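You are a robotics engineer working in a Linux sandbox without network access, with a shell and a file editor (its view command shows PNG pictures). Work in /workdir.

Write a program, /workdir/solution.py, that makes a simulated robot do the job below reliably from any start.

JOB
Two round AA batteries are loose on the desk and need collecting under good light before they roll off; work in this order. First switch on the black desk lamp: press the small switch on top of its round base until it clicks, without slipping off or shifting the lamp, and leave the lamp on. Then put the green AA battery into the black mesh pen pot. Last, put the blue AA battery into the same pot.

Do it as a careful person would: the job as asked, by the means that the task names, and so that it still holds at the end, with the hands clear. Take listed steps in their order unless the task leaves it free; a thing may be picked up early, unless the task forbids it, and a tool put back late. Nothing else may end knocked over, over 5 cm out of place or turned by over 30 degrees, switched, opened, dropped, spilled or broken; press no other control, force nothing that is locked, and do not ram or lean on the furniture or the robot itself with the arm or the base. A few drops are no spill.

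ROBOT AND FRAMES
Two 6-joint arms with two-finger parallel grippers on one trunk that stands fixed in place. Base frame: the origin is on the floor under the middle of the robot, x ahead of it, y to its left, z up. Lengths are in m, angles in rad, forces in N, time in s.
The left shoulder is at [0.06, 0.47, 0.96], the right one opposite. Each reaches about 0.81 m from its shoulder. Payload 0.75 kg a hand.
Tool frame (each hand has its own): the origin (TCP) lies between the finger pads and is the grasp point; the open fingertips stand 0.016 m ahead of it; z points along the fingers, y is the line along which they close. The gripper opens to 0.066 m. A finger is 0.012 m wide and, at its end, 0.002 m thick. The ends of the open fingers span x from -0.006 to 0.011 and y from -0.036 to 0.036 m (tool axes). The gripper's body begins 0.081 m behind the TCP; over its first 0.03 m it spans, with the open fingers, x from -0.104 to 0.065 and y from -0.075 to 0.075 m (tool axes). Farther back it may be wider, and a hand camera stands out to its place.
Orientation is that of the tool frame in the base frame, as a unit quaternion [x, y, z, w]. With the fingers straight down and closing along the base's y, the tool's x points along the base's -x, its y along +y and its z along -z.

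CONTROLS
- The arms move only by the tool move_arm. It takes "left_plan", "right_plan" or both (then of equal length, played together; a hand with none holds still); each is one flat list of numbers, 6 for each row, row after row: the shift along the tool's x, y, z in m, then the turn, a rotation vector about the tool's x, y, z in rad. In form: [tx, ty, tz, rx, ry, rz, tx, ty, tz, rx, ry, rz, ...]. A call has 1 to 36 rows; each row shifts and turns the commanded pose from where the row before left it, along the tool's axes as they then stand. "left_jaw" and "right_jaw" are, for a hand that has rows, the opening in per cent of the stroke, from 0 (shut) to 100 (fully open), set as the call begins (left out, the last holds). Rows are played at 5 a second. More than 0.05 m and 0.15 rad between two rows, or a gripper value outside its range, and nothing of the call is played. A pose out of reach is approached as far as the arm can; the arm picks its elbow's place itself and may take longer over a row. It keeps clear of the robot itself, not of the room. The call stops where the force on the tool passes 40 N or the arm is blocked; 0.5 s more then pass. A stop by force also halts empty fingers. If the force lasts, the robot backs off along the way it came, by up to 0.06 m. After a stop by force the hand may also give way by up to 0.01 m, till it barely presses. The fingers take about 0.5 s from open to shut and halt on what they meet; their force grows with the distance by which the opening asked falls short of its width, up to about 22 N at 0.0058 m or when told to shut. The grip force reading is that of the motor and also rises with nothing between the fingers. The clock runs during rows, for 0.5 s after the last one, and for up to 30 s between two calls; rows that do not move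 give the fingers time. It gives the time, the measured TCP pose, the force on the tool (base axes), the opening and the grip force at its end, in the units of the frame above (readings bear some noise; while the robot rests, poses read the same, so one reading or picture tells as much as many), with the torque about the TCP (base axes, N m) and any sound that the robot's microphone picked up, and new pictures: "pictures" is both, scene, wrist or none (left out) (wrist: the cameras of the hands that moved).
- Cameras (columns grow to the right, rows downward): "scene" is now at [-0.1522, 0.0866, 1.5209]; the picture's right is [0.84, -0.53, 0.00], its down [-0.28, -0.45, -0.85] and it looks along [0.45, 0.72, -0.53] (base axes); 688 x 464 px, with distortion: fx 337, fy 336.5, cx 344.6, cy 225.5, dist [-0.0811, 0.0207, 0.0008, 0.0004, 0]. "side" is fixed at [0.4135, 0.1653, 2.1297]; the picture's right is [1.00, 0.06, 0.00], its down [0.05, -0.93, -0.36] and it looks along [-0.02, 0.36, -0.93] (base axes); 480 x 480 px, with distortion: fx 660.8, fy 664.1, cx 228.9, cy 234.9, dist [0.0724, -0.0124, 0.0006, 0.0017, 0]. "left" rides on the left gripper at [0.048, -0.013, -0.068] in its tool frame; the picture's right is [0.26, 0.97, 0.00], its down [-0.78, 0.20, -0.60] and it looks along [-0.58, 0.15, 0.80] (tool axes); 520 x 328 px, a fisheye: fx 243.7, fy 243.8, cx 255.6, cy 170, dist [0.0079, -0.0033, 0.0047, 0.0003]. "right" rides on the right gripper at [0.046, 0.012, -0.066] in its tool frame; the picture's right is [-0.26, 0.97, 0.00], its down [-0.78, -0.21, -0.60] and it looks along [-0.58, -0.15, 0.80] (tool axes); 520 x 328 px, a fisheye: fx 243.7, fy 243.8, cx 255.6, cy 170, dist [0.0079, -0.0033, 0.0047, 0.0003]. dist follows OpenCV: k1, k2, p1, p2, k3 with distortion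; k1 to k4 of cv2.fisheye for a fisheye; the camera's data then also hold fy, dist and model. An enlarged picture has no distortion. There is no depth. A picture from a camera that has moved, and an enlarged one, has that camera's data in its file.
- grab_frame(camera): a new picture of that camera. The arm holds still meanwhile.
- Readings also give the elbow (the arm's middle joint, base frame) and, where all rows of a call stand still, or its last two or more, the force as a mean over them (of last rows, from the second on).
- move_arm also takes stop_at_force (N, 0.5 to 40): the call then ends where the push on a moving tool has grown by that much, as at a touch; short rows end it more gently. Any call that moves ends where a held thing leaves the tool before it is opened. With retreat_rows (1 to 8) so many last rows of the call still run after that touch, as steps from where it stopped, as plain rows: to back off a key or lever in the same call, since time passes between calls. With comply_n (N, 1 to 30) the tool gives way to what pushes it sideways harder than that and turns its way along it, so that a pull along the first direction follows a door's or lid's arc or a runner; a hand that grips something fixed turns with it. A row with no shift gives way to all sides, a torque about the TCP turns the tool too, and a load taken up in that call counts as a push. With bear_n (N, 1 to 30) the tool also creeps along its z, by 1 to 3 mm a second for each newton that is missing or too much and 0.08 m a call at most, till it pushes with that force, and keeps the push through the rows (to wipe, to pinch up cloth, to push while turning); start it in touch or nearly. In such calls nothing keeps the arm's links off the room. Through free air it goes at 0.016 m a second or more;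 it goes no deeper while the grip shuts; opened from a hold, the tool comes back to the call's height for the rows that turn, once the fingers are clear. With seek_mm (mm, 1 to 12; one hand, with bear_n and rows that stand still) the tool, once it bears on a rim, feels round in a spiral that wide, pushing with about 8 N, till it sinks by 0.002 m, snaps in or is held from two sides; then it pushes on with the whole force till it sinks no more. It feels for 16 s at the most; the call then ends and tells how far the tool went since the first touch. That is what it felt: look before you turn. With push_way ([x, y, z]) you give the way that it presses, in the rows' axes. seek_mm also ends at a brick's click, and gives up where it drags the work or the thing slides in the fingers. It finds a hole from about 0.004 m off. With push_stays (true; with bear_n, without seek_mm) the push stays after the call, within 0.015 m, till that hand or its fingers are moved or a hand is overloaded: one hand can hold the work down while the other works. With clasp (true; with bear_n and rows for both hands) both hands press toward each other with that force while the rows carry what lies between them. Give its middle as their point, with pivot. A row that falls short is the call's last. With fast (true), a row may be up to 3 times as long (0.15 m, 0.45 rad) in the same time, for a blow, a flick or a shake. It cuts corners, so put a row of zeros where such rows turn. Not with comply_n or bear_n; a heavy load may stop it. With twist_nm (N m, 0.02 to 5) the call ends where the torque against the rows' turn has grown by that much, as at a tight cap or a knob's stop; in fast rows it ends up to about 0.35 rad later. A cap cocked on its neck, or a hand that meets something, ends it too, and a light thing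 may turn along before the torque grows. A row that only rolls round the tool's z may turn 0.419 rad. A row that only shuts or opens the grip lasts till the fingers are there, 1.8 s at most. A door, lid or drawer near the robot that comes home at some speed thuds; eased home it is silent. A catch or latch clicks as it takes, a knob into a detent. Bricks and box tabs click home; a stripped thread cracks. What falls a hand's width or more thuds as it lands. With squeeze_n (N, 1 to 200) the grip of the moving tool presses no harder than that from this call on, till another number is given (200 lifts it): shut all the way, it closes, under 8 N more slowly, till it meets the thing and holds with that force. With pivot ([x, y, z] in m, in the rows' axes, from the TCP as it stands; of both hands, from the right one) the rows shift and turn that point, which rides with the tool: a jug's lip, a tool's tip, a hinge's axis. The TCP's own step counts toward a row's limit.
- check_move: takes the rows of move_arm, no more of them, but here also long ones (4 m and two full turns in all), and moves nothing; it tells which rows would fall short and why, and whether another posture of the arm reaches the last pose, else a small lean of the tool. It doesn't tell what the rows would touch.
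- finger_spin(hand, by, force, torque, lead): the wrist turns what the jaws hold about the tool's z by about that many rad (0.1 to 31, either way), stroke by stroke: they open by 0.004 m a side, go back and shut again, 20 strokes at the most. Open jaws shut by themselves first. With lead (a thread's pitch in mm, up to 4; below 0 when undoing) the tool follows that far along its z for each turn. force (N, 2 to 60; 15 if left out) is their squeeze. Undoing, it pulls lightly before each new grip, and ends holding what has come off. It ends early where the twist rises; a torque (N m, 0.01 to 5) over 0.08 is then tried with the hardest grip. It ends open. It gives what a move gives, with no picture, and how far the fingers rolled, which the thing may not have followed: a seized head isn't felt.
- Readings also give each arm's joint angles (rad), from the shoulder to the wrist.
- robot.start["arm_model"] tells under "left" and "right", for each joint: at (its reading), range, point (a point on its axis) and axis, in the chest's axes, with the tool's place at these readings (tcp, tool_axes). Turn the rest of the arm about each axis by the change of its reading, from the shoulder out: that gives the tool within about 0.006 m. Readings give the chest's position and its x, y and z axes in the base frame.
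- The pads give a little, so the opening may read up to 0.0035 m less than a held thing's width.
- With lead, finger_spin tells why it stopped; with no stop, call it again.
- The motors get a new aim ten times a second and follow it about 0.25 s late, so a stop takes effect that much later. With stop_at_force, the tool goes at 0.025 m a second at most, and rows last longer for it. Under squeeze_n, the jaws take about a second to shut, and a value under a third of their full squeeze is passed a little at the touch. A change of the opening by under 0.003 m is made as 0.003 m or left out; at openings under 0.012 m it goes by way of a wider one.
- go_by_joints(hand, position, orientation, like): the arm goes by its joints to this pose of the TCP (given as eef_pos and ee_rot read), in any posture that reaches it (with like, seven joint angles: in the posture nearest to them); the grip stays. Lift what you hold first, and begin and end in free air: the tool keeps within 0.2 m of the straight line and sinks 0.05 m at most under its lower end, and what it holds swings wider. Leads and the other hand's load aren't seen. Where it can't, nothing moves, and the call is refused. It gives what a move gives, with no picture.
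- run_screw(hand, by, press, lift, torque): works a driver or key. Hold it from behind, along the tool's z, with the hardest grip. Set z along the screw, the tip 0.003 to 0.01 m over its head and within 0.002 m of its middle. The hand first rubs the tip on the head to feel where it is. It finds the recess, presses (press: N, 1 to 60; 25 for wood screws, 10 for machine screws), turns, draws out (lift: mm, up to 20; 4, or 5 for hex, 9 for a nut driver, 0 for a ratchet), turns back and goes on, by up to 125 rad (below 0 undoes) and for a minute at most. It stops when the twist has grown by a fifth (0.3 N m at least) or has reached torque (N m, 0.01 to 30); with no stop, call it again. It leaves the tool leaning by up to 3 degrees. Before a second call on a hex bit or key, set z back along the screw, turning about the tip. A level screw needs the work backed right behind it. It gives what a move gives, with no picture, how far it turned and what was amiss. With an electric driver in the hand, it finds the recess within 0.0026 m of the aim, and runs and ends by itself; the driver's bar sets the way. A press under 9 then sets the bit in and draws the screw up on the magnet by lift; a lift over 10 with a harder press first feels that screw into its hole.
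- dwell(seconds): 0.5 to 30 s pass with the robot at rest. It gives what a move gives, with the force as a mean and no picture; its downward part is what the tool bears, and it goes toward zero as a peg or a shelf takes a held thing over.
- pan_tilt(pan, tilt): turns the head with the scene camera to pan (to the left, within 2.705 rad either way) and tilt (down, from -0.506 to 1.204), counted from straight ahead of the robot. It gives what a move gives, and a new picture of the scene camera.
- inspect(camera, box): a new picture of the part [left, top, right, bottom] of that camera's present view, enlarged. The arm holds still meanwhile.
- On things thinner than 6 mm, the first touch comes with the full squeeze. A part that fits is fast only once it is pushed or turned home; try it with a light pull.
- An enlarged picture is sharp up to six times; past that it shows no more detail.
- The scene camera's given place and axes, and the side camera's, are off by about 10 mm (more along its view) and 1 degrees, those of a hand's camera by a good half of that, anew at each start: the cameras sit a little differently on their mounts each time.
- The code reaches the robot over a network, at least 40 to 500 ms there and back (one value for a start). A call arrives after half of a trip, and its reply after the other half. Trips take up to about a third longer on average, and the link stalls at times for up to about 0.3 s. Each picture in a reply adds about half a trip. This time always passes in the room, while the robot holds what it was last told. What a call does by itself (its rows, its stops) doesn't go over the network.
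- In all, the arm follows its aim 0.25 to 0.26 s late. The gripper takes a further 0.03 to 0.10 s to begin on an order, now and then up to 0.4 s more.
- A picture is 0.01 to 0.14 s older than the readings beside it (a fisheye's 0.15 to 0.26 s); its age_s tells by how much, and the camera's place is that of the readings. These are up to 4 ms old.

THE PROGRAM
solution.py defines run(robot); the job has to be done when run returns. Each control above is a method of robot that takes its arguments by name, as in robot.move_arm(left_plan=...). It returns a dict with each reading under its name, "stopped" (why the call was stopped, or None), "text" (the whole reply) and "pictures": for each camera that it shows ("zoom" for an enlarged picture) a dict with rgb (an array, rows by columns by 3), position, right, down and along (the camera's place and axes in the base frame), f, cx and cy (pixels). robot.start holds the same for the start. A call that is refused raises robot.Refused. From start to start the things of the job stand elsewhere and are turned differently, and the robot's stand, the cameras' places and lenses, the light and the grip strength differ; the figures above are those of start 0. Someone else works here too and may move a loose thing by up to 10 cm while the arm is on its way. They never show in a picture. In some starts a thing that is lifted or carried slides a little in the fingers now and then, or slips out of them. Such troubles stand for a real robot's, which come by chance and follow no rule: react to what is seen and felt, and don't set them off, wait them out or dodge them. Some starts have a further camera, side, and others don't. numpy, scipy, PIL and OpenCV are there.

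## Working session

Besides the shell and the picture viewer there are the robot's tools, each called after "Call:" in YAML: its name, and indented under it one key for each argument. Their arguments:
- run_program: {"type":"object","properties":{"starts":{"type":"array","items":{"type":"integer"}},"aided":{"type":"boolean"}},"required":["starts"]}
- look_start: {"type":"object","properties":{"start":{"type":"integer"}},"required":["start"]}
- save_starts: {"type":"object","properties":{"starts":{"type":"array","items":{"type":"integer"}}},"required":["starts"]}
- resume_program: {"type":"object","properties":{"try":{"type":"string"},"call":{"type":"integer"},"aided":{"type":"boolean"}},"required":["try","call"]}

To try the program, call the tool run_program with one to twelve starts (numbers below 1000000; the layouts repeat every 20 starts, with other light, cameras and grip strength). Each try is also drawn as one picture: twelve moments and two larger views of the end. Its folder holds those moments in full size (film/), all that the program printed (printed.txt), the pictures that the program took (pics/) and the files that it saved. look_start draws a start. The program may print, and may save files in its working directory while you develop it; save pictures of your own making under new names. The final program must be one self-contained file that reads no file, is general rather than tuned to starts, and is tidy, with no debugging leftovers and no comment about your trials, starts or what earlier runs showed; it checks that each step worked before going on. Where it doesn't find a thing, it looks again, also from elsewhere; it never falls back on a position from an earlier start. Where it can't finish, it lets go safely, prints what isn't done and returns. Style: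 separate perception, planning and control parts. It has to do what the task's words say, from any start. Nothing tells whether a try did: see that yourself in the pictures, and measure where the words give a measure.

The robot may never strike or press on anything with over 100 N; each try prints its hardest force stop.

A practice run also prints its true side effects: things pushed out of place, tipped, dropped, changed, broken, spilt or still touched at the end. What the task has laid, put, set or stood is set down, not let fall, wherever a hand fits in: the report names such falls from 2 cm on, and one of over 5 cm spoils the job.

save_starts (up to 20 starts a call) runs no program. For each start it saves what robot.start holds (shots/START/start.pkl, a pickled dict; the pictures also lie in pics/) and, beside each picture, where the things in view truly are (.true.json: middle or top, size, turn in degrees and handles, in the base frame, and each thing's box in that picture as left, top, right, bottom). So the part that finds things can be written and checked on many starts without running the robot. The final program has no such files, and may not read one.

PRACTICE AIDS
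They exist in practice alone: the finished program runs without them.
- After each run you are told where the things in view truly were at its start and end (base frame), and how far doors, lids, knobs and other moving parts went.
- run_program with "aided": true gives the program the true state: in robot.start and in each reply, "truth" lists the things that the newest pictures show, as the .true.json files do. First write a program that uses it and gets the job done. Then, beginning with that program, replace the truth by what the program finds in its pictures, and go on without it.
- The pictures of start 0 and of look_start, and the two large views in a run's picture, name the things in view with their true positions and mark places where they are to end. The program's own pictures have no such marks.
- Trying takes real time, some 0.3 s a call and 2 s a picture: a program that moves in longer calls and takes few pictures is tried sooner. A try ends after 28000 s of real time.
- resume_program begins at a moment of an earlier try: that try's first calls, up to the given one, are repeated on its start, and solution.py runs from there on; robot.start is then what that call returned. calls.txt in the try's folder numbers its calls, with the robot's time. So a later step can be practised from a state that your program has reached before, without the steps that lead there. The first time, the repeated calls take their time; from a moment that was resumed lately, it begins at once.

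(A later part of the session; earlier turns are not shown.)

```bash
cd /workdir && ls && wc -l solution.py src/*.py && cat src/00_head.py src/05_things.py src/50_job.py
```

```text
base_exp.py
build.py
devlog.py
dump.py
dump2.py
ed.py
exp1.py
exp2.py
exp3.py
fingerfit.py
g1.py
g2.py
g3.py
g4.py
g5.py
g6.py
gam.py
geo.py
kin.py
lag.py
lag2.py
lag3.py
lag4.py
lib.py
mont.py
pics
plot.py
pnp.py
runs
shots
sol_v1.py
sol_v2.py
solution.py
src
src_v1
start0
stiff.py
t.png
t10.py
t11.py
t12.py
t13.py
t14.py
t15.py
t16.py
t17.py
t18.py
t19.py
t2.png
t2.py
t20.py
t21.py
t22.py
t23.py
t24.py
t25.py
t3.py
t4.py
t5.py
t6.py
t7.py
t8.py
t9.py
t_plan.py
tile.py
  1452 solution.py
    90 src/00_head.py
     3 src/01_debug.py
    54 src/05_things.py
   202 src/10_view.py
    49 src/12_hand.py
    84 src/14_lamp.py
   107 src/16_cell.py
   300 src/30_plan.py
   236 src/40_control.py
   293 src/50_job.py
  2870 total
"""Switch on the desk lamp, then put the green and the blue AA cell into the pen pot.

Parts: geometry, perception (pictures -> places), planning (places -> poses and
paths), control (poses -> robot calls) and the job itself. Units: m, rad, N.
"""
from dataclasses import dataclass, field, replace

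import cv2
import numpy as np
from scipy import ndimage
from scipy.optimize import least_squares
from scipy.spatial.transform import Rotation

# Sizes of the things. The lamp's parts are given from the middle of its foot.
DESK_Z = 0.76
CELL_RADIUS, CELL_LENGTH, CELL_CAP = 0.0071, 0.050, 0.012
COLOUR_CHANNELS = {"green": 1, "blue": 2}
MASK_SHRINKAGE = 0.8  # pixels that a coloured patch loses at its edge
POT_RADIUS, POT_HEIGHT, POT_RIM, POT_BAND = 0.040, 0.098, 0.003, 0.006
BASE_RADIUS, BASE_WALL = 0.085, 0.013
BUTTON, BUTTON_RADIUS, BUTTON_HEIGHT = np.array([0.047, -0.030, 0.025]), 0.0077, 0.0045
STEM_FOOT, STEM_KNEE, STEM_END = np.array([[0, 0, 0.045], [0, 0.045, 0.275], [0, -0.17, 0.41]])
STEM_SPREAD, STEM_RADIUS = np.array([0.009, 0, 0]), 0.0035
LAMP_RODS = [((0, 0, 0.02), (0, 0, 0.04), 0.017), ((0, 0.012, 0.06), (0, 0.033, 0.15), 0.007),
             (STEM_FOOT + STEM_SPREAD, STEM_KNEE + STEM_SPREAD, STEM_RADIUS),
             (STEM_FOOT - STEM_SPREAD, STEM_KNEE - STEM_SPREAD, STEM_RADIUS), (STEM_KNEE, STEM_END, 0.014)]
SHADE_MOUTH, SHADE_TOP = np.array([[0, -0.222, 0.325], [0, -0.188, 0.452]])
SHADE_PROFILE = (0, 0.015, 0.075, 0.13), (0.07, 0.069, 0.031, 0.028)

# The robot's own deck, and how far from a shoulder the desk can be reached.
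DECK_MIDDLE, DECK_HALF = np.array([-0.15, 0, 0.435]), np.array([0.345, 0.66, 0.4])
REACH = 0.74

# A finger in the tool frame: its tip, and how two of its edges run back from there (x, y per m).
TIP_X, TIP_Z, TIP_THICKNESS = (0.0004, 0.0101), 0.016, 0.0019
OUTER_SLOPE, INNER_SLOPE = (0.2055, 0.4232), (-0.3522, 0.0953)
HAND_CAMERA, SIGHT_LINE = np.array([[0.047, 0, -0.067], [-0.04, 0, 0.084]])
FULL_OPENING, RELEASE_OPENING = 0.066, 0.020
GRIP_OFFSET, TIP_GAP = 0.007, 0.001

UP = np.array([0.0, 0.0, 1.0])


class Trouble(Exception):
    """A step did not work out."""


# ------------------------------------------------------------------ geometry

def unit(v):
    return v / np.maximum(np.linalg.norm(v, axis=-1, keepdims=True), 1e-12)


def turn(rotvec):
    return Rotation.from_rotvec(rotvec).as_matrix()


def about(axis, angle):
    """Rotation matrices about axis 0, 1 or 2, for an angle or an array of angles."""
    angle = np.asarray(angle, float)
    i, j = (axis + 1) % 3, (axis + 2) % 3
    m = np.zeros(angle.shape + (3, 3))
    m[..., axis, axis] = 1
    m[..., i, i] = m[..., j, j] = np.cos(angle)
    m[..., j, i] = np.sin(angle)
    m[..., i, j] = -np.sin(angle)
    return m


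def heading(angle):
    """Level unit vectors."""
    return np.stack([np.cos(angle), np.sin(angle), np.zeros_like(angle)], -1)


def bearing(v):
    return np.arctan2(v[..., 1], v[..., 0])


def level_distance(a, b):
    return np.linalg.norm((a - b)[..., :2], axis=-1)


def wrap(angle):
    return (angle + np.pi) % (2 * np.pi) - np.pi


def grid(*values):
    return [v.ravel() for v in np.meshgrid(*values)]


# ------------------------------------------------------------------ the things

@dataclass
class Lamp:
    foot: np.ndarray
    yaw: float

    def place(self, offsets):
        return self.foot + np.asarray(offsets) @ about(2, self.yaw).T

    @property
    def button(self):
        return self.place(BUTTON)


@dataclass
class Cell:
    """A cell; its axis points toward the metal cap."""
    middle: np.ndarray
    axis: np.ndarray

    @property
    def sleeve(self):
        """The middle of the coloured part."""
        return self.middle - CELL_CAP / 2 * self.axis

    @staticmethod
    def with_sleeve(sleeve, axis):
        return Cell(sleeve + CELL_CAP / 2 * axis, axis)

    def points(self, count=7):
        reach = CELL_LENGTH / 2 - CELL_RADIUS / 2
        return self.middle + np.linspace(-reach, reach, count)[:, None] * self.axis

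    def in_tool(self, tcp, axes):
        return Cell((self.middle - tcp) @ axes, self.axis @ axes)

    def in_base(self, tcp, axes):
        return Cell(tcp + axes @ self.middle, axes @ self.axis)


@dataclass
class Scene:
    """What is known of the desk: the lamp, the middle of the pot's foot, the loose cells,
    and the hand orientations with which the present step has failed."""
    lamp: Lamp = None
    pot: np.ndarray = None
    cells: dict = field(default_factory=dict)
    tried: list = field(default_factory=list)

    def without(self, colour):
        return replace(self, cells={name: cell for name, cell in self.cells.items() if name != colour})


# ------------------------------------------------------------------ the job

LOOK_ROUND = ((0.0, 0.78), (0.7, 0.78), (-0.7, 0.78), (0.0, 1.1), (1.5, 0.78), (-1.5, 0.78))  # pan aside, tilt
MOVED = 0.012
ROUNDS = 14


class Lookout:
    """Finds the things with the head and keeps the scene up to date."""

    def __init__(self, robot, scene, shoulders):
        self.head, self.scene, self.shoulders = Head(robot), scene, shoulders
        self.middle = self.head.place + 0.6 * heading(robot.start["head pan, tilt"][0])

    def search(self, find):
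        """What find first makes out as the head looks round, and the view that shows it."""
        for aside, tilt in LOOK_ROUND:
            view = self.head.look(self.middle, aside, tilt)
            found = find(view)
            if found is not None:
                break
        return found, view

    def find_foot(self, view):
        return find_foot(view, desk_places(view, self.shoulders))

    def find_lamp(self, view):
        foot = self.find_foot(view)
        return None if foot is None else fit_lamp(view, self.head.zoom(view, foot + BASE_WALL * UP, 0.11), foot)

    def find_pot(self, view, radius=np.inf):
        places = desk_places(view, self.shoulders)
        if self.scene.pot is not None:
            places = places[level_distance(places, self.scene.pot) < radius]
        for guess, rough in best_places(view, pot_outline, places, 1.0, count=3):
            if rough < 0.1:
                break
            close = self.head.zoom(view, guess + POT_HEIGHT / 2 * UP, 0.09)
            pot, score = fix_place(close, pot_outline, guess, 0.015, 0.003)
            if DEBUG: print('  pot', pot, round(rough, 2), round(score, 2))
            if score > 0.38:
                return pot
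        return None

    def find_cell(self, view, colour, enlarge=True):
        spots = [points.mean(0) for _, points in colour_spots(view, colour, self.scene.pot + CELL_RADIUS * UP)]
        spots = [spot for spot in spots
                 if within_reach(spot, self.shoulders) and level_distance(spot, self.scene.pot) > POT_RADIUS]
        for spot in spots[:5]:
            cell = lying_cell(self.head.zoom(view, spot, 0.05) if enlarge else view, colour, spot, 0.03)
            if cell is not None:
                return cell
        return None

    def locate_lamp(self):
        """Find the lamp and tell whether it is on."""
        if not self.head.calibrated:
            foot, _ = self.search(self.find_foot)
            if foot is None:
                raise Trouble("the lamp is nowhere to be seen")
            self.head.calibrate(foot)
            self.middle = foot
        lamp, view = self.search(self.find_lamp)
        if lamp is None:
            raise Trouble("the lamp is nowhere to be seen")
        self.scene.lamp = lamp
        return is_lit(view, lamp)

    def locate_pot(self):
        """Find the pot and tell the colours of the cells that show in it."""
        pot, view = self.search(self.find_pot)
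        if pot is None:
            raise Trouble("the pen pot is nowhere to be seen")
        self.scene.pot = pot
        close = self.head.zoom(view, pot + 0.02 * UP, 0.06)
        return {colour for colour in COLOUR_CHANNELS if shows_in_pot(close, colour, pot, [0.012])}

    def locate_cells(self, colours):
        found = {colour: self.search(lambda view: self.find_cell(view, colour))[0] for colour in colours}
        self.scene.cells = {colour: cell for colour, cell in found.items() if cell is not None}

    def notices_move(self):
        """Glance past the arm; take over the places of things that are seen to have been moved."""
        scene, view, noticed = self.scene, self.head.look(self.middle), False
        if DEBUG: print('  GLANCE', self.head.robot.count)
        pot = self.find_pot(view, 0.15)
        if pot is not None and level_distance(pot, scene.pot) > MOVED:
            scene.pot, noticed = pot, True
        for colour, known in scene.cells.items():
            cell = self.find_cell(view, colour)
            if cell is not None and MOVED < level_distance(cell.sleeve, known.sleeve) < 0.15:
                scene.cells[colour], noticed = cell, True
        if DEBUG: print('Trouble: noticed a move', scene.pot, scene.cells) if noticed else None
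        return noticed


class Job:
    def __init__(self, robot):
        self.robot, self.scene = robot, Scene()
        self.arms = {side: Arm(robot, side) for side in ("left", "right")}
        self.shoulders = {side: arm.shoulder for side, arm in self.arms.items()}
        self.lookout = Lookout(robot, self.scene, self.shoulders)
        self.lit, self.potted = False, set()

    def loose(self):
        return [colour for colour in COLOUR_CHANNELS if colour not in self.potted]

    def undone(self):
        return (["switch on the desk lamp"] * (not self.lit)
                + [f"put the {colour} battery into the pen pot" for colour in self.loose()])

    def carrier(self):
        """The arm that has a cell between its fingers, if any."""
        for arm in self.arms.values():
            if not arm.holds_cell():
                arm.held = None
        return next((arm for arm in self.arms.values() if arm.held is not None), None)

    def fold_arms(self, but=None):
        for arm in self.arms.values():
            if arm is not but:
                arm.fold(self.scene)

    def take_stock(self):
        """With the arms out of the way, see where things are and what has been achieved."""
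        carrying = self.carrier() is not None
        self.fold_arms()
        self.lit = self.lookout.locate_lamp()
        self.potted |= self.lookout.locate_pot()
        self.lookout.locate_cells(self.loose()[carrying:])
        if DEBUG: print('SURVEY', self.robot.count, self.scene.lamp, self.scene.pot, self.scene.cells, self.lit, self.potted)

    def approach(self, what, make_plan):
        """Bring a hand to its work, and plan anew if something has been moved meanwhile."""
        for _ in range(4):
            plan = make_plan()
            if plan is None:
                raise Trouble(f"no hand can get at {what}")
            arm = self.arms[plan.side]
            if DEBUG: print('APPROACH', what, plan.side, joints_for(arm.shoulder, plan.tcp, plan.axes).round(2), plan.opening, round(plan.merit, 3))
            self.fold_arms(but=arm)
            arm.go_to(self.scene, plan)
            if arm.held is None:
                arm.calibrate()
                arm.grip(plan.opening)
            if not self.lookout.notices_move():
                return arm, plan
        raise Trouble("things keep moving")

    def press_switch(self):
        arm, plan = self.approach("the lamp's switch", lambda: plan_press(self.scene, self.shoulders))
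        button = self.scene.lamp.button
        for doubt, step in ((0.04, plan.hover), (0.015, 0.013 * UP), (0.007, 0.011 * UP), (0.005, 0.010 * UP)):
            view, last_check = arm.look(), doubt < 0.01
            seen = find_button(view, button, doubt)
            if seen is not None:
                arm.correct(view, seen, button)
            elif not last_check:
                raise Trouble("the hand's camera does not find the lamp's switch")
            if last_check and level_distance(arm.tcp, plan.tcp) < 0.002:
                break
            arm.settle(plan.tcp + step, plan.axes, within=0.004)
        arm.slide(plan.tcp - 0.001 * UP, plan.axes, CREEP, free=False)
        if "click" not in arm.heard and not arm.push_until_click(leading_point(plan.axes), 14):
            raise Trouble("the lamp's switch did not click")

    def look_with_hands(self, colour):
        """Look from above where the head cannot see: into the pot and behind it, and behind the lamp."""
        for thing in (self.scene.pot, self.scene.lamp.foot):
            place = thing + 0.06 * heading(bearing(thing - self.lookout.head.place))
            plan = best_of(plan_lookout(self.scene, side, shoulder, place) for side, shoulder in self.shoulders.items())
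            if plan is None:
                continue
            arm = self.arms[plan.side]
            self.fold_arms(but=arm)
            arm.go_to(self.scene, plan)
            arm.grip(FULL_OPENING)
            view = arm.look()
            cell = self.lookout.find_cell(view, colour, enlarge=False)
            if cell is not None:
                self.scene.cells[colour] = cell
                return
        raise Trouble(f"the {colour} battery is nowhere to be seen")

    def pick_up(self, colour):
        if colour not in self.scene.cells:
            self.look_with_hands(colour)
        arm, plan = self.approach(f"the {colour} battery", lambda: plan_pick(self.scene, self.shoulders, colour))
        cell, first_doubt = self.scene.cells[colour], 0.035 + 0.01 * len(self.scene.tried)
        for doubt, step in ((first_doubt, plan.hover), (0.02, 0.024 * UP), (0.012, 0.014 * UP)):
            view = arm.look()
            seen = lying_cell(view, colour, cell.sleeve, doubt, doubt / 2)
            if seen is None or abs(seen.axis @ cell.axis) < 0.9:
                raise Trouble(f"the {colour} battery no longer lies as it did")
            axis = seen.axis @ arm.axes
            arm.correct(view, seen.sleeve, cell.sleeve)
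            seen = Cell.with_sleeve(cell.sleeve, unit(arm.axes @ axis * [1, 1, 0]))
            if DEBUG: print('    turn', np.degrees(wrap(bearing(seen.axis) - bearing(cell.axis))).round())
            plan.axes = about(2, wrap(2 * (bearing(seen.axis) - bearing(cell.axis))) / 2) @ plan.axes
            plan.tcp, cell = grasp_place(seen, plan.axes, plan.opening), seen
            arm.settle(plan.tcp + step, plan.axes, within=0.003)
        arm.touch_down(plan.tcp, plan.axes, 0.003)
        held = cell.in_tool(plan.tcp, plan.axes)
        arm.held = Cell(held.middle * [1, 0, 1], unit(held.axis * [1, 0, 1]))
        arm.grip(0.0)
        if not arm.holds_cell():
            arm.grip(plan.opening)
            raise Trouble(f"the fingers missed the {colour} battery")
        del self.scene.cells[colour]
        arm.withdraw()
        self.check_load(arm, arm.look(), colour)
        return arm

    def check_load(self, arm, view, colour):
        """Make sure that the cell is still there, and see how it sits in the fingers now."""
        if not arm.holds_cell():
            raise Trouble(f"the {colour} battery slipped out of the fingers")
        seen = held_cell(view, colour, arm.held.in_base(arm.tcp, arm.axes), arm.axes[:, 1])
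        if seen is not None:
            arm.held = seen.in_tool(arm.tcp, arm.axes)
        if DEBUG: print('    load', arm.opening, arm.held)

    def put_in_pot(self, arm, colour):
        def release_plan(keep_axes=None):
            return plan_release(self.scene, arm.side, arm.shoulder, arm.held, keep_axes)

        if release_plan() is None:
            self.set_down(arm)
            raise Trouble(f"the {arm.side} hand cannot get into the pen pot and has laid the battery nearer")
        _, plan = self.approach("the pen pot", release_plan)
        mouth = self.scene.pot + POT_HEIGHT * UP
        for doubt, share in ((0.035 + 0.01 * len(self.scene.tried), 1.0), (0.015, 0.45), (0.008, 0.0)):
            view = arm.look()
            seen = find_rim(view, self.scene.pot, doubt)
            if seen is None:
                raise Trouble("the pen pot no longer stands where it did")
            if share > 0:
                self.check_load(arm, view, colour)
                plan = release_plan(plan.axes)
                if plan is None:
                    raise Trouble(f"the {colour} battery has slid in the fingers")
                arm.approach = plan
            arm.correct(view, seen + POT_HEIGHT * UP, mouth)
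            arm.settle(plan.tcp + share * plan.hover, plan.axes, within=0.004)
        if DEBUG: print('    gap', {k: np.round(v, 3) for k, v in clearances(self.scene, arm.shoulder, arm.joints, RELEASE_OPENING, arm.held).items() if k == 'pot'}, 'lean', np.degrees(np.arccos(-arm.axes[2, 2])).round(), 'low', (arm.held.in_base(arm.tcp, arm.axes).points(2)[:, 2] - 0.770).round(3))
        arm.release()
        if shows_in_pot(arm.look(), colour, self.scene.pot, [0.012, 0.03]):
            self.potted.add(colour)

    def set_down(self, arm):
        plan = plan_set_down(self.scene, arm.side, arm.shoulder, arm.held)
        if plan is None:
            raise Trouble("there is no free place for the battery")
        arm.go_to(self.scene, plan)
        arm.settle(plan.tcp + plan.hover, plan.axes, within=0.004)
        arm.touch_down(plan.tcp, plan.axes, 0.011)
        arm.release()

    def do_next_step(self):
        if not self.lit:
            self.press_switch()
        else:
            colour = self.loose()[0]
            self.put_in_pot(self.carrier() or self.pick_up(colour), colour)
        self.scene.tried.clear()

    def do(self):
        """Look, do the first step that is still open, and look again, until all is done."""
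        for rounds_left in reversed(range(ROUNDS)):
            try:
                self.take_stock()
                if not self.undone() or not rounds_left:
                    return
                self.do_next_step()
            except (Trouble, self.robot.Refused) as trouble:
                print("Trouble:", trouble)
                self.scene.tried += [arm.approach.axes for arm in self.arms.values() if arm.approach is not None]

    def finish(self):
        """Let go of anything still held, clear the hands and tell how the job stands."""
        try:
            if self.carrier() is not None:
                self.set_down(self.carrier())
            self.fold_arms()
        except (Trouble, self.robot.Refused) as trouble:
            print("Trouble:", trouble)
        print("Not done: " + "; ".join(self.undone()) if self.undone() else "Done.")


def run(robot):
    job = Job(robot)
    job.do()
    job.finish()
```

```bash
cd /workdir && cat src/40_control.py
```

```text
# ------------------------------------------------------------------ control

# Friction and weight leave each joint this far behind its aim, moving forward and
# backward; at the shoulder that grows with each metre that the wrist is out.
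LAGS = np.array([[0.002, 0.008, 0.006, 0.003, 0.004, 0.003], [-0.002, -0.009, -0.009, -0.003, -0.004, -0.003]])
LAGS_PER_REACH = np.array([[0, -0.036, 0, 0, 0, 0], [0, -0.082, 0, 0, 0, 0]])
OFFSET_DOUBT = np.diag(np.radians([1, 1, 1, 3, 3, 3]) ** 2)
BRISK, GENTLE, CREEP = 0.025, 0.010, 0.003  # m a row


class Head:
    """The head with the scene camera."""

    def __init__(self, robot):
        self.robot, self.mount, self.calibrated = robot, (np.zeros(3), np.eye(3)), False
        self.place = np.array(robot.start["pictures"]["scene"]["position"])

    def look(self, point, aside=0.0, tilt=0.78):
        pan = float(np.clip(bearing(point - self.place) + aside, -2.7, 2.7))
        picture = self.robot.pan_tilt(pan=pan, tilt=tilt)["pictures"]["scene"]
        given = View(picture)
        return View(picture, given.origin + given.axes @ self.mount[0], given.axes @ self.mount[1])

    def zoom(self, view, point, radius):
        """An enlarged part of the present view: what lies within radius of a point."""
        half = np.clip(radius * view.pixels_per_m(point), 36, 150) * view.size / view.size[1]
        middle = np.clip(view.project(point), half, view.size - half)
        box = [int(value) for value in (*(middle - half), *(middle + half))]
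        return View(self.robot.inspect(camera="scene", box=box)["pictures"]["zoom"], view.origin, view.axes)

    def calibrate(self, foot):
        """Find out from the lamp's foot, seen in each corner of the picture, how the camera sits."""
        views, feet = [], []
        for aside, tilt in ((-0.7, 0.6), (-0.8, 1.1), (0.8, 1.1), (0.7, 0.6), (0.0, 0.78)):
            view = self.look(foot, aside, tilt)
            rough, _ = fix_place(view, foot_outline, foot, 0.08, 0.005)
            place, score = fix_place(view, foot_outline, rough, 0.003, 0.005, 0.02)
            if score > 0.45:
                views.append(view)
                feet.append(place)
        if len(views) < 3:
            raise Trouble("the head does not see the lamp from enough directions")
        self.mount, self.calibrated = fit_head_mount(views, feet), True
        if DEBUG: print('head', len(views), self.mount[0], np.degrees(Rotation.from_matrix(self.mount[1]).as_rotvec()))


class JointOffsets:
    """How far an arm's true joint angles are from its readings, as a Kalman filter."""

    def __init__(self):
        self.mean, self.doubt = np.zeros(6), OFFSET_DOUBT

    def loosen(self, share):
        self.doubt = (1 - share) * self.doubt + share * OFFSET_DOUBT

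    def learn(self, slopes, sight, miss):
        """Take in that a point seen along sight lies off by miss; returns the change of the offsets."""
        noise = 0.003 ** 2 * (sight @ sight) * np.eye(3) + 0.025 ** 2 * np.outer(sight, sight)
        gain = self.doubt @ slopes @ np.linalg.inv(slopes.T @ self.doubt @ slopes + noise)
        self.mean, self.doubt = self.mean + gain @ miss, self.doubt - gain @ slopes.T @ self.doubt
        self.loosen(0.03)
        return gain @ miss


class Arm:
    """One arm with its gripper and its hand camera."""

    def __init__(self, robot, side):
        self.robot, self.side = robot, side
        self.shoulder = np.add(robot.start["chest position"], robot.start["arm_model"][side]["point"][1])
        self.offsets = JointOffsets()
        self.read(robot.start)
        self.aim, self.bias = self.joints + self.lags(self.joints).mean(0), np.zeros(6)
        camera = View(robot.start["pictures"][side])
        self.mount = (camera.origin - self.tcp) @ self.axes, self.axes.T @ camera.axes
        self.calibrated, self.held, self.approach = False, None, None

    def read(self, reply):
        axes = Rotation.from_quat(reply[f"{self.side}_ee_rot"]).as_matrix()
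        self.stand_at(joints_for(self.shoulder, np.array(reply[f"{self.side}_eef_pos"]), axes) + self.offsets.mean)
        self.opening = reply[f"{self.side}_grip_width"]
        self.heard = str(reply.get("heard", ""))
        if DEBUG: self.force = reply[f"{self.side}_force"]

    def stand_at(self, joints):
        self.joints = joints
        _, _, self.tcp, self.axes = arm_frames(self.shoulder, joints)

    def correct(self, view, seen, known):
        """Correct the arm's idea of its own pose by a point that its camera has seen off its known place."""
        slopes = point_slopes(self.shoulder, self.joints, (seen - self.tcp) @ self.axes)
        change = self.offsets.learn(slopes, seen - view.origin, known - seen)
        self.aim = self.aim + change
        if DEBUG: before = self.tcp
        self.stand_at(self.joints + change)
        if DEBUG: print('      offsets', np.degrees(self.offsets.mean).round(1), 'tcp moved', ((self.tcp - before) * 1000).round(1))

    def play(self, aims, rest=0, **options):
        """Move the joints' aims through the given values, a row for each where that is allowed."""
        steps = [self.aim]
        for aim in aims:
            steps.extend(subdivide(self.shoulder, steps[-1], aim, 0.045, 0.14))
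        _, _, tcp, axes = arm_frames(self.shoulder, np.array(steps + [steps[-1]] * rest) - self.offsets.mean)
        rows = np.hstack([np.einsum("nij,ni->nj", axes[:-1], np.diff(tcp, axis=0)),
                          Rotation.from_matrix(np.swapaxes(axes[:-1], 1, 2) @ axes[1:]).as_rotvec()])
        self.aim = steps[-1]
        for first in range(0, len(rows), 36):
            reply = self.robot.move_arm(**{f"{self.side}_plan": rows[first:first + 36].ravel().tolist()}, **options)
            self.read(reply)
            if reply["stopped"] or "out of reach" in reply["text"]:
                self.aim = self.joints
                raise Trouble(f"the {self.side} arm was stopped: {reply['stopped'] or 'out of reach'}")

    def lags(self, joints):
        return LAGS + LAGS_PER_REACH * level_distance(arm_frames(self.shoulder, joints)[1], self.shoulder)

    def follow(self, corners, pace, rest=0, free=True):
        """Go through joint angles, leading each joint by its friction; moves in free air refine that lead."""
        lag, path, aims = self.aim - self.joints, [self.joints], []
        for corner in corners:
            path.extend(subdivide(self.shoulder, path[-1], corner, pace, 0.11))
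        for before, after in zip(path, path[1:]):
            wanted = self.bias + np.where(after > before, *self.lags(after))
            lag = lag + (wanted - lag) * np.minimum(np.abs(after - before) / 0.004, 1)
            aims += [after + lag] if aims else [before + lag, after + lag]
        self.play(aims, rest)
        if free:
            moved = np.abs(path[-1] - path[-5:][0]) > 0.005
            self.bias = np.clip(self.bias + 0.6 * moved * (path[-1] - self.joints),
                                *(self.aim - self.joints - self.lags(self.joints)))

    def slide(self, tcp, axes, pace=GENTLE, rest=2, free=True):
        """Go along a straight line."""
        shares = np.linspace(0, 1, int(np.linalg.norm(tcp - self.tcp) / pace) + 2)[1:, None]
        rotvec = Rotation.from_matrix(self.axes.T @ axes).as_rotvec()
        path = joints_for(self.shoulder, self.tcp + shares * (tcp - self.tcp), self.axes @ turn(shares * rotvec))
        if np.abs(np.diff(path, axis=0, prepend=self.joints[None])).max() > 2:
            raise Trouble(f"the {self.side} wrist cannot turn that far")
        self.follow(path, 1.5 * pace, rest, free)
        if DEBUG: print('      slide', self.robot.count, ((self.tcp - tcp) * 1000).round(1), 'bias', (self.bias * 1000).round(), self.force, self.heard)

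    def settle(self, tcp, axes, within=0.002):
        """Go to a place over the work; its height matters less than its place on the level."""
        for _ in range(3):
            self.slide(tcp, axes)
            if np.linalg.norm((tcp - self.tcp) * [1, 1, 0.4]) < within:
                break

    def travel(self, scene, goal):
        """Go to joint angles by a way that is clear of the things."""
        self.bias = np.zeros(6)
        self.offsets.loosen(0.3)
        self.follow(plan_path(scene, self.shoulder, self.joints, goal, self.opening, self.held), BRISK, rest=3)
        if DEBUG: print('      travel', self.robot.count, ((self.tcp - arm_frames(self.shoulder, goal)[2]) * 1000).round(1), 'bias', (self.bias * 1000).round())

    def go_to(self, scene, approach):
        """Go to the place from which the hand first looks at its work."""
        self.withdraw()
        self.travel(scene, joints_for(self.shoulder, approach.tcp + approach.standoff, approach.axes))
        self.approach = approach

    def withdraw(self):
        """Come back from the work the way the hand went in."""
        if self.approach is not None:
            way, self.approach = self.approach, None
            rise = (way.tcp + way.hover - self.tcp)[2]
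            if rise > 0:
                self.slide(self.tcp + rise * UP, self.axes, 0.6 * GENTLE)
            if (way.tcp + way.standoff - self.tcp)[2] > 0.02:
                self.slide(way.tcp + way.standoff, self.axes)

    def fold(self, scene):
        """Fold the arm out of the head's view; while the desk is unknown, straight up and back."""
        self.withdraw()
        if np.abs(self.joints - FOLDED).max() < 0.25:
            return
        if scene.lamp is not None:
            self.travel(scene, FOLDED)
            return
        for place in retreat_places(self.shoulder, self.tcp):
            self.slide(place, self.axes, BRISK, rest=0)
        self.follow([np.r_[self.joints[0], FOLDED[1:]], FOLDED], BRISK, rest=3)

    def touch_down(self, tcp, axes, doubt):
        """Lower the fingers to within doubt of tcp, until the desk holds them back, and take the push off again."""
        for height in np.arange(doubt, -doubt - 0.001, -0.002):
            self.slide(tcp + height * UP, axes, 1.5 * CREEP, free=False)
            if height < doubt and self.tcp[2] > tcp[2] + height + 0.001:
                break
        self.play([self.joints + self.bias + self.lags(self.joints).mean(0)])
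        if DEBUG: print('      eased', ((self.tcp - tcp) * 1000).round(1), self.force)

    def push_until_click(self, point, most):
        """Press a point of the tool straight down, harder step by step, and ease off again."""
        rest, per_newton = self.aim, point_slopes(self.shoulder, self.joints, point) @ -UP / JOINT_STIFFNESS
        for force in np.arange(1.5, most, 1.5):
            self.play([rest + force * per_newton], rest=1)
            if DEBUG: print('      push', force, self.tcp, self.force, self.heard, [t['now'] for t in self.robot.last.get('truth', []) if t['name'] == 'desk lamp switch'])
            if "click" in self.heard:
                break
        clicked = "click" in self.heard
        self.play([rest])
        return clicked

    def grip(self, opening, rest=4):
        self.play([], rest, **{f"{self.side}_jaw": 100 * opening / FULL_OPENING})
        if DEBUG: print('      grip', self.opening, self.force)

    def release(self):
        self.held = None
        self.grip(RELEASE_OPENING)
        self.withdraw()

    def holds_cell(self):
        return abs(self.opening - 2 * CELL_RADIUS) < 0.004

    def picture(self):
        return self.robot.grab_frame(camera=self.side)["pictures"][self.side]

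    def look(self):
        return View(self.picture(), self.tcp + self.axes @ self.mount[0], self.axes @ self.mount[1])

    def calibrate(self):
        """Find out from the fingers' outlines how the camera sits on the hand."""
        if self.calibrated:
            return
        pictures = [(self.robot.start[f"{self.side}_grip_width"], self.robot.start["pictures"][self.side])]
        for opening in (FULL_OPENING, 0.0):
            self.grip(opening)
            pictures.append((opening, self.picture()))
        origin, axes, share = fit_hand_mount(pictures, *self.mount)
        if DEBUG: print('    mount', origin, round(share, 2))
        if share > 0.3:
            self.mount, self.calibrated = (origin, axes), True
```

Call:
run_program:
  starts: [68,69,72,100]
  aided: true

```text
start 68: the simulator could not run this start; take another

start 69: the program ran to its end; ended at 257 s after 147 calls; force stops 0; side effects: none; picture: runs/016_start69/film.png
truly, at the start (base frame, m): desk lamp switch middle [0.467, -0.227, 0.782], slid to -0.0 (shut 0.0, open 0.002); rechargeable cell middle [0.258, -0.002, 0.767], turned 153.0 degrees; pen pot middle [0.488, 0.041, 0.809], turned -140.0 degrees; rechargeable cell middle [0.326, 0.043, 0.767], turned -148.0 degrees; desk lamp middle [0.42, -0.299, 0.988], turned 0.0 degrees; notebook middle [0.56, 0.19, 0.766], turned -2.0 degrees; sponge middle [0.55, 0.34, 0.776]; water bowl middle [0.66, 0.003, 0.786], turned -90.0 degrees
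truly, at the end (base frame, m): desk lamp switch middle [0.467, -0.227, 0.782], slid to -0.0 (shut 0.0, open 0.002); rechargeable cell middle [0.477, 0.056, 0.771], turned 36.0 degrees; pen pot middle [0.488, 0.041, 0.809], turned -140.0 degrees; rechargeable cell middle [0.477, 0.031, 0.779], turned -20.0 degrees
truly, parts that move: desk lamp switch slides from 0 (shut) to 2 (open) mm: -0 at the start, -0 to 1.8 on the way, -0 at the end; menu key slides from 0 (shut) to 4 (open) mm: -0 at the start, -0 to -0 on the way, -0 at the end; fn key slides from 0 (shut) to 4 (open) mm: -0 at the start, -0 to -0 on the way, -0 at the end; right control key slides from 0 (shut) to 4 (open) mm: -0 at the start, -0 to -0 on the way, -0 at the end; left key slides from 0 (shut) to 4 (open) mm: -0 at the start, -0 to -0 on the way, -0 at the end; space key slides from 0 (shut) to 4 (open) mm: -0 at the start, -0 to -0 on the way, -0 at the end; down key slides from 0 (shut) to 4 (open) mm: -0 at the start, -0 to -0 on the way, -0 at the end; right key slides from 0 (shut) to 4 (open) mm: -0 at the start, -0 to -0 on the way, -0 at the end
Done.

start 72: the program ran to its end; ended at 237 s after 138 calls; force stops 1, the hardest at 40 N; side effects: none; picture: runs/016_start72/film.png
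truly, at the start (base frame, m): desk lamp switch middle [0.467, -0.177, 0.782], slid to -0.0 (shut 0.0, open 0.002); rechargeable cell middle [0.422, 0.126, 0.767], turned -47.0 degrees; pen pot middle [0.514, 0.036, 0.809], turned 157.0 degrees; rechargeable cell middle [0.3, -0.161, 0.767], turned 123.0 degrees; desk lamp middle [0.42, -0.249, 0.988], turned 0.0 degrees
truly, at the end (base frame, m): desk lamp switch middle [0.466, -0.177, 0.782], slid to -0.0 (shut 0.0, open 0.002); rechargeable cell middle [0.5, 0.042, 0.771], turned -116.0 degrees; pen pot middle [0.514, 0.035, 0.809], turned 157.0 degrees; rechargeable cell middle [0.527, 0.024, 0.771], turned -134.0 degrees
truly, parts that move: desk lamp switch slides from 0 (shut) to 2 (open) mm: -0 at the start, -0 to 0.4 on the way, -0 at the end; fn key slides from 0 (shut) to 4 (open) mm: -0 at the start, -0 to -0 on the way, -0 at the end; right control key slides from 0 (shut) to 4 (open) mm: -0 at the start, -0 to -0 on the way, -0 at the end; menu key slides from 0 (shut) to 4 (open) mm: -0 at the start, -0 to -0 on the way, -0 at the end; left key slides from 0 (shut) to 4 (open) mm: -0 at the start, -0 to -0 on the way, -0 at the end; down key slides from 0 (shut) to 4 (open) mm: -0 at the start, -0 to -0 on the way, -0 at the end; right key slides from 0 (shut) to 4 (open) mm: -0 at the start, -0 to -0 on the way, -0 at the end; space key slides from 0 (shut) to 4 (open) mm: -0 at the start, -0 to -0 on the way, -0 at the end
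Trouble: the right arm was stopped: stopped in row 2 (right hand): the force on the tool passed its limit at 40 N (the readings are from after the stop); the commanded pose is now the measured one
Done.

start 100: the program ran to its end; ended at 207 s after 136 calls; force stops 0; side effects: none; picture: runs/016_start100/film.png
truly, at the start (base frame, m): desk lamp switch middle [0.632, 0.594, 0.782], slid to -0.0 (shut 0.0, open 0.002); rechargeable cell middle [0.265, 0.822, 0.767], turned 158.0 degrees; pen pot middle [0.479, 0.771, 0.809], turned 79.0 degrees; rechargeable cell middle [0.411, 0.555, 0.767], turned 103.0 degrees
truly, at the end (base frame, m): desk lamp switch middle [0.632, 0.594, 0.782], slid to -0.0 (shut 0.0, open 0.002); rechargeable cell middle [0.485, 0.781, 0.771], turned 24.0 degrees; pen pot middle [0.479, 0.772, 0.809], turned 79.0 degrees; rechargeable cell middle [0.486, 0.755, 0.771], turned -157.0 degrees
truly, parts that move: desk lamp switch slides from 0 (shut) to 2 (open) mm: -0 at the start, -0 to 2 on the way, -0 at the end; left key slides from 0 (shut) to 4 (open) mm: -0 at the start, -0 to -0 on the way, -0 at the end; right control key slides from 0 (shut) to 4 (open) mm: -0 at the start, -0 to -0 on the way, -0 at the end; down key slides from 0 (shut) to 4 (open) mm: -0 at the start, -0 to -0 on the way, -0 at the end; fn key slides from 0 (shut) to 4 (open) mm: -0 at the start, -0 to -0 on the way, -0 at the end; right key slides from 0 (shut) to 4 (open) mm: -0 at the start, -0 to -0 on the way, -0 at the end; menu key slides from 0 (shut) to 4 (open) mm: -0 at the start, -0 to -0 on the way, -0 at the end; space key slides from 0 (shut) to 4 (open) mm: -0 at the start, -0 to -0 on the way, -0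 at the end
Done.
```

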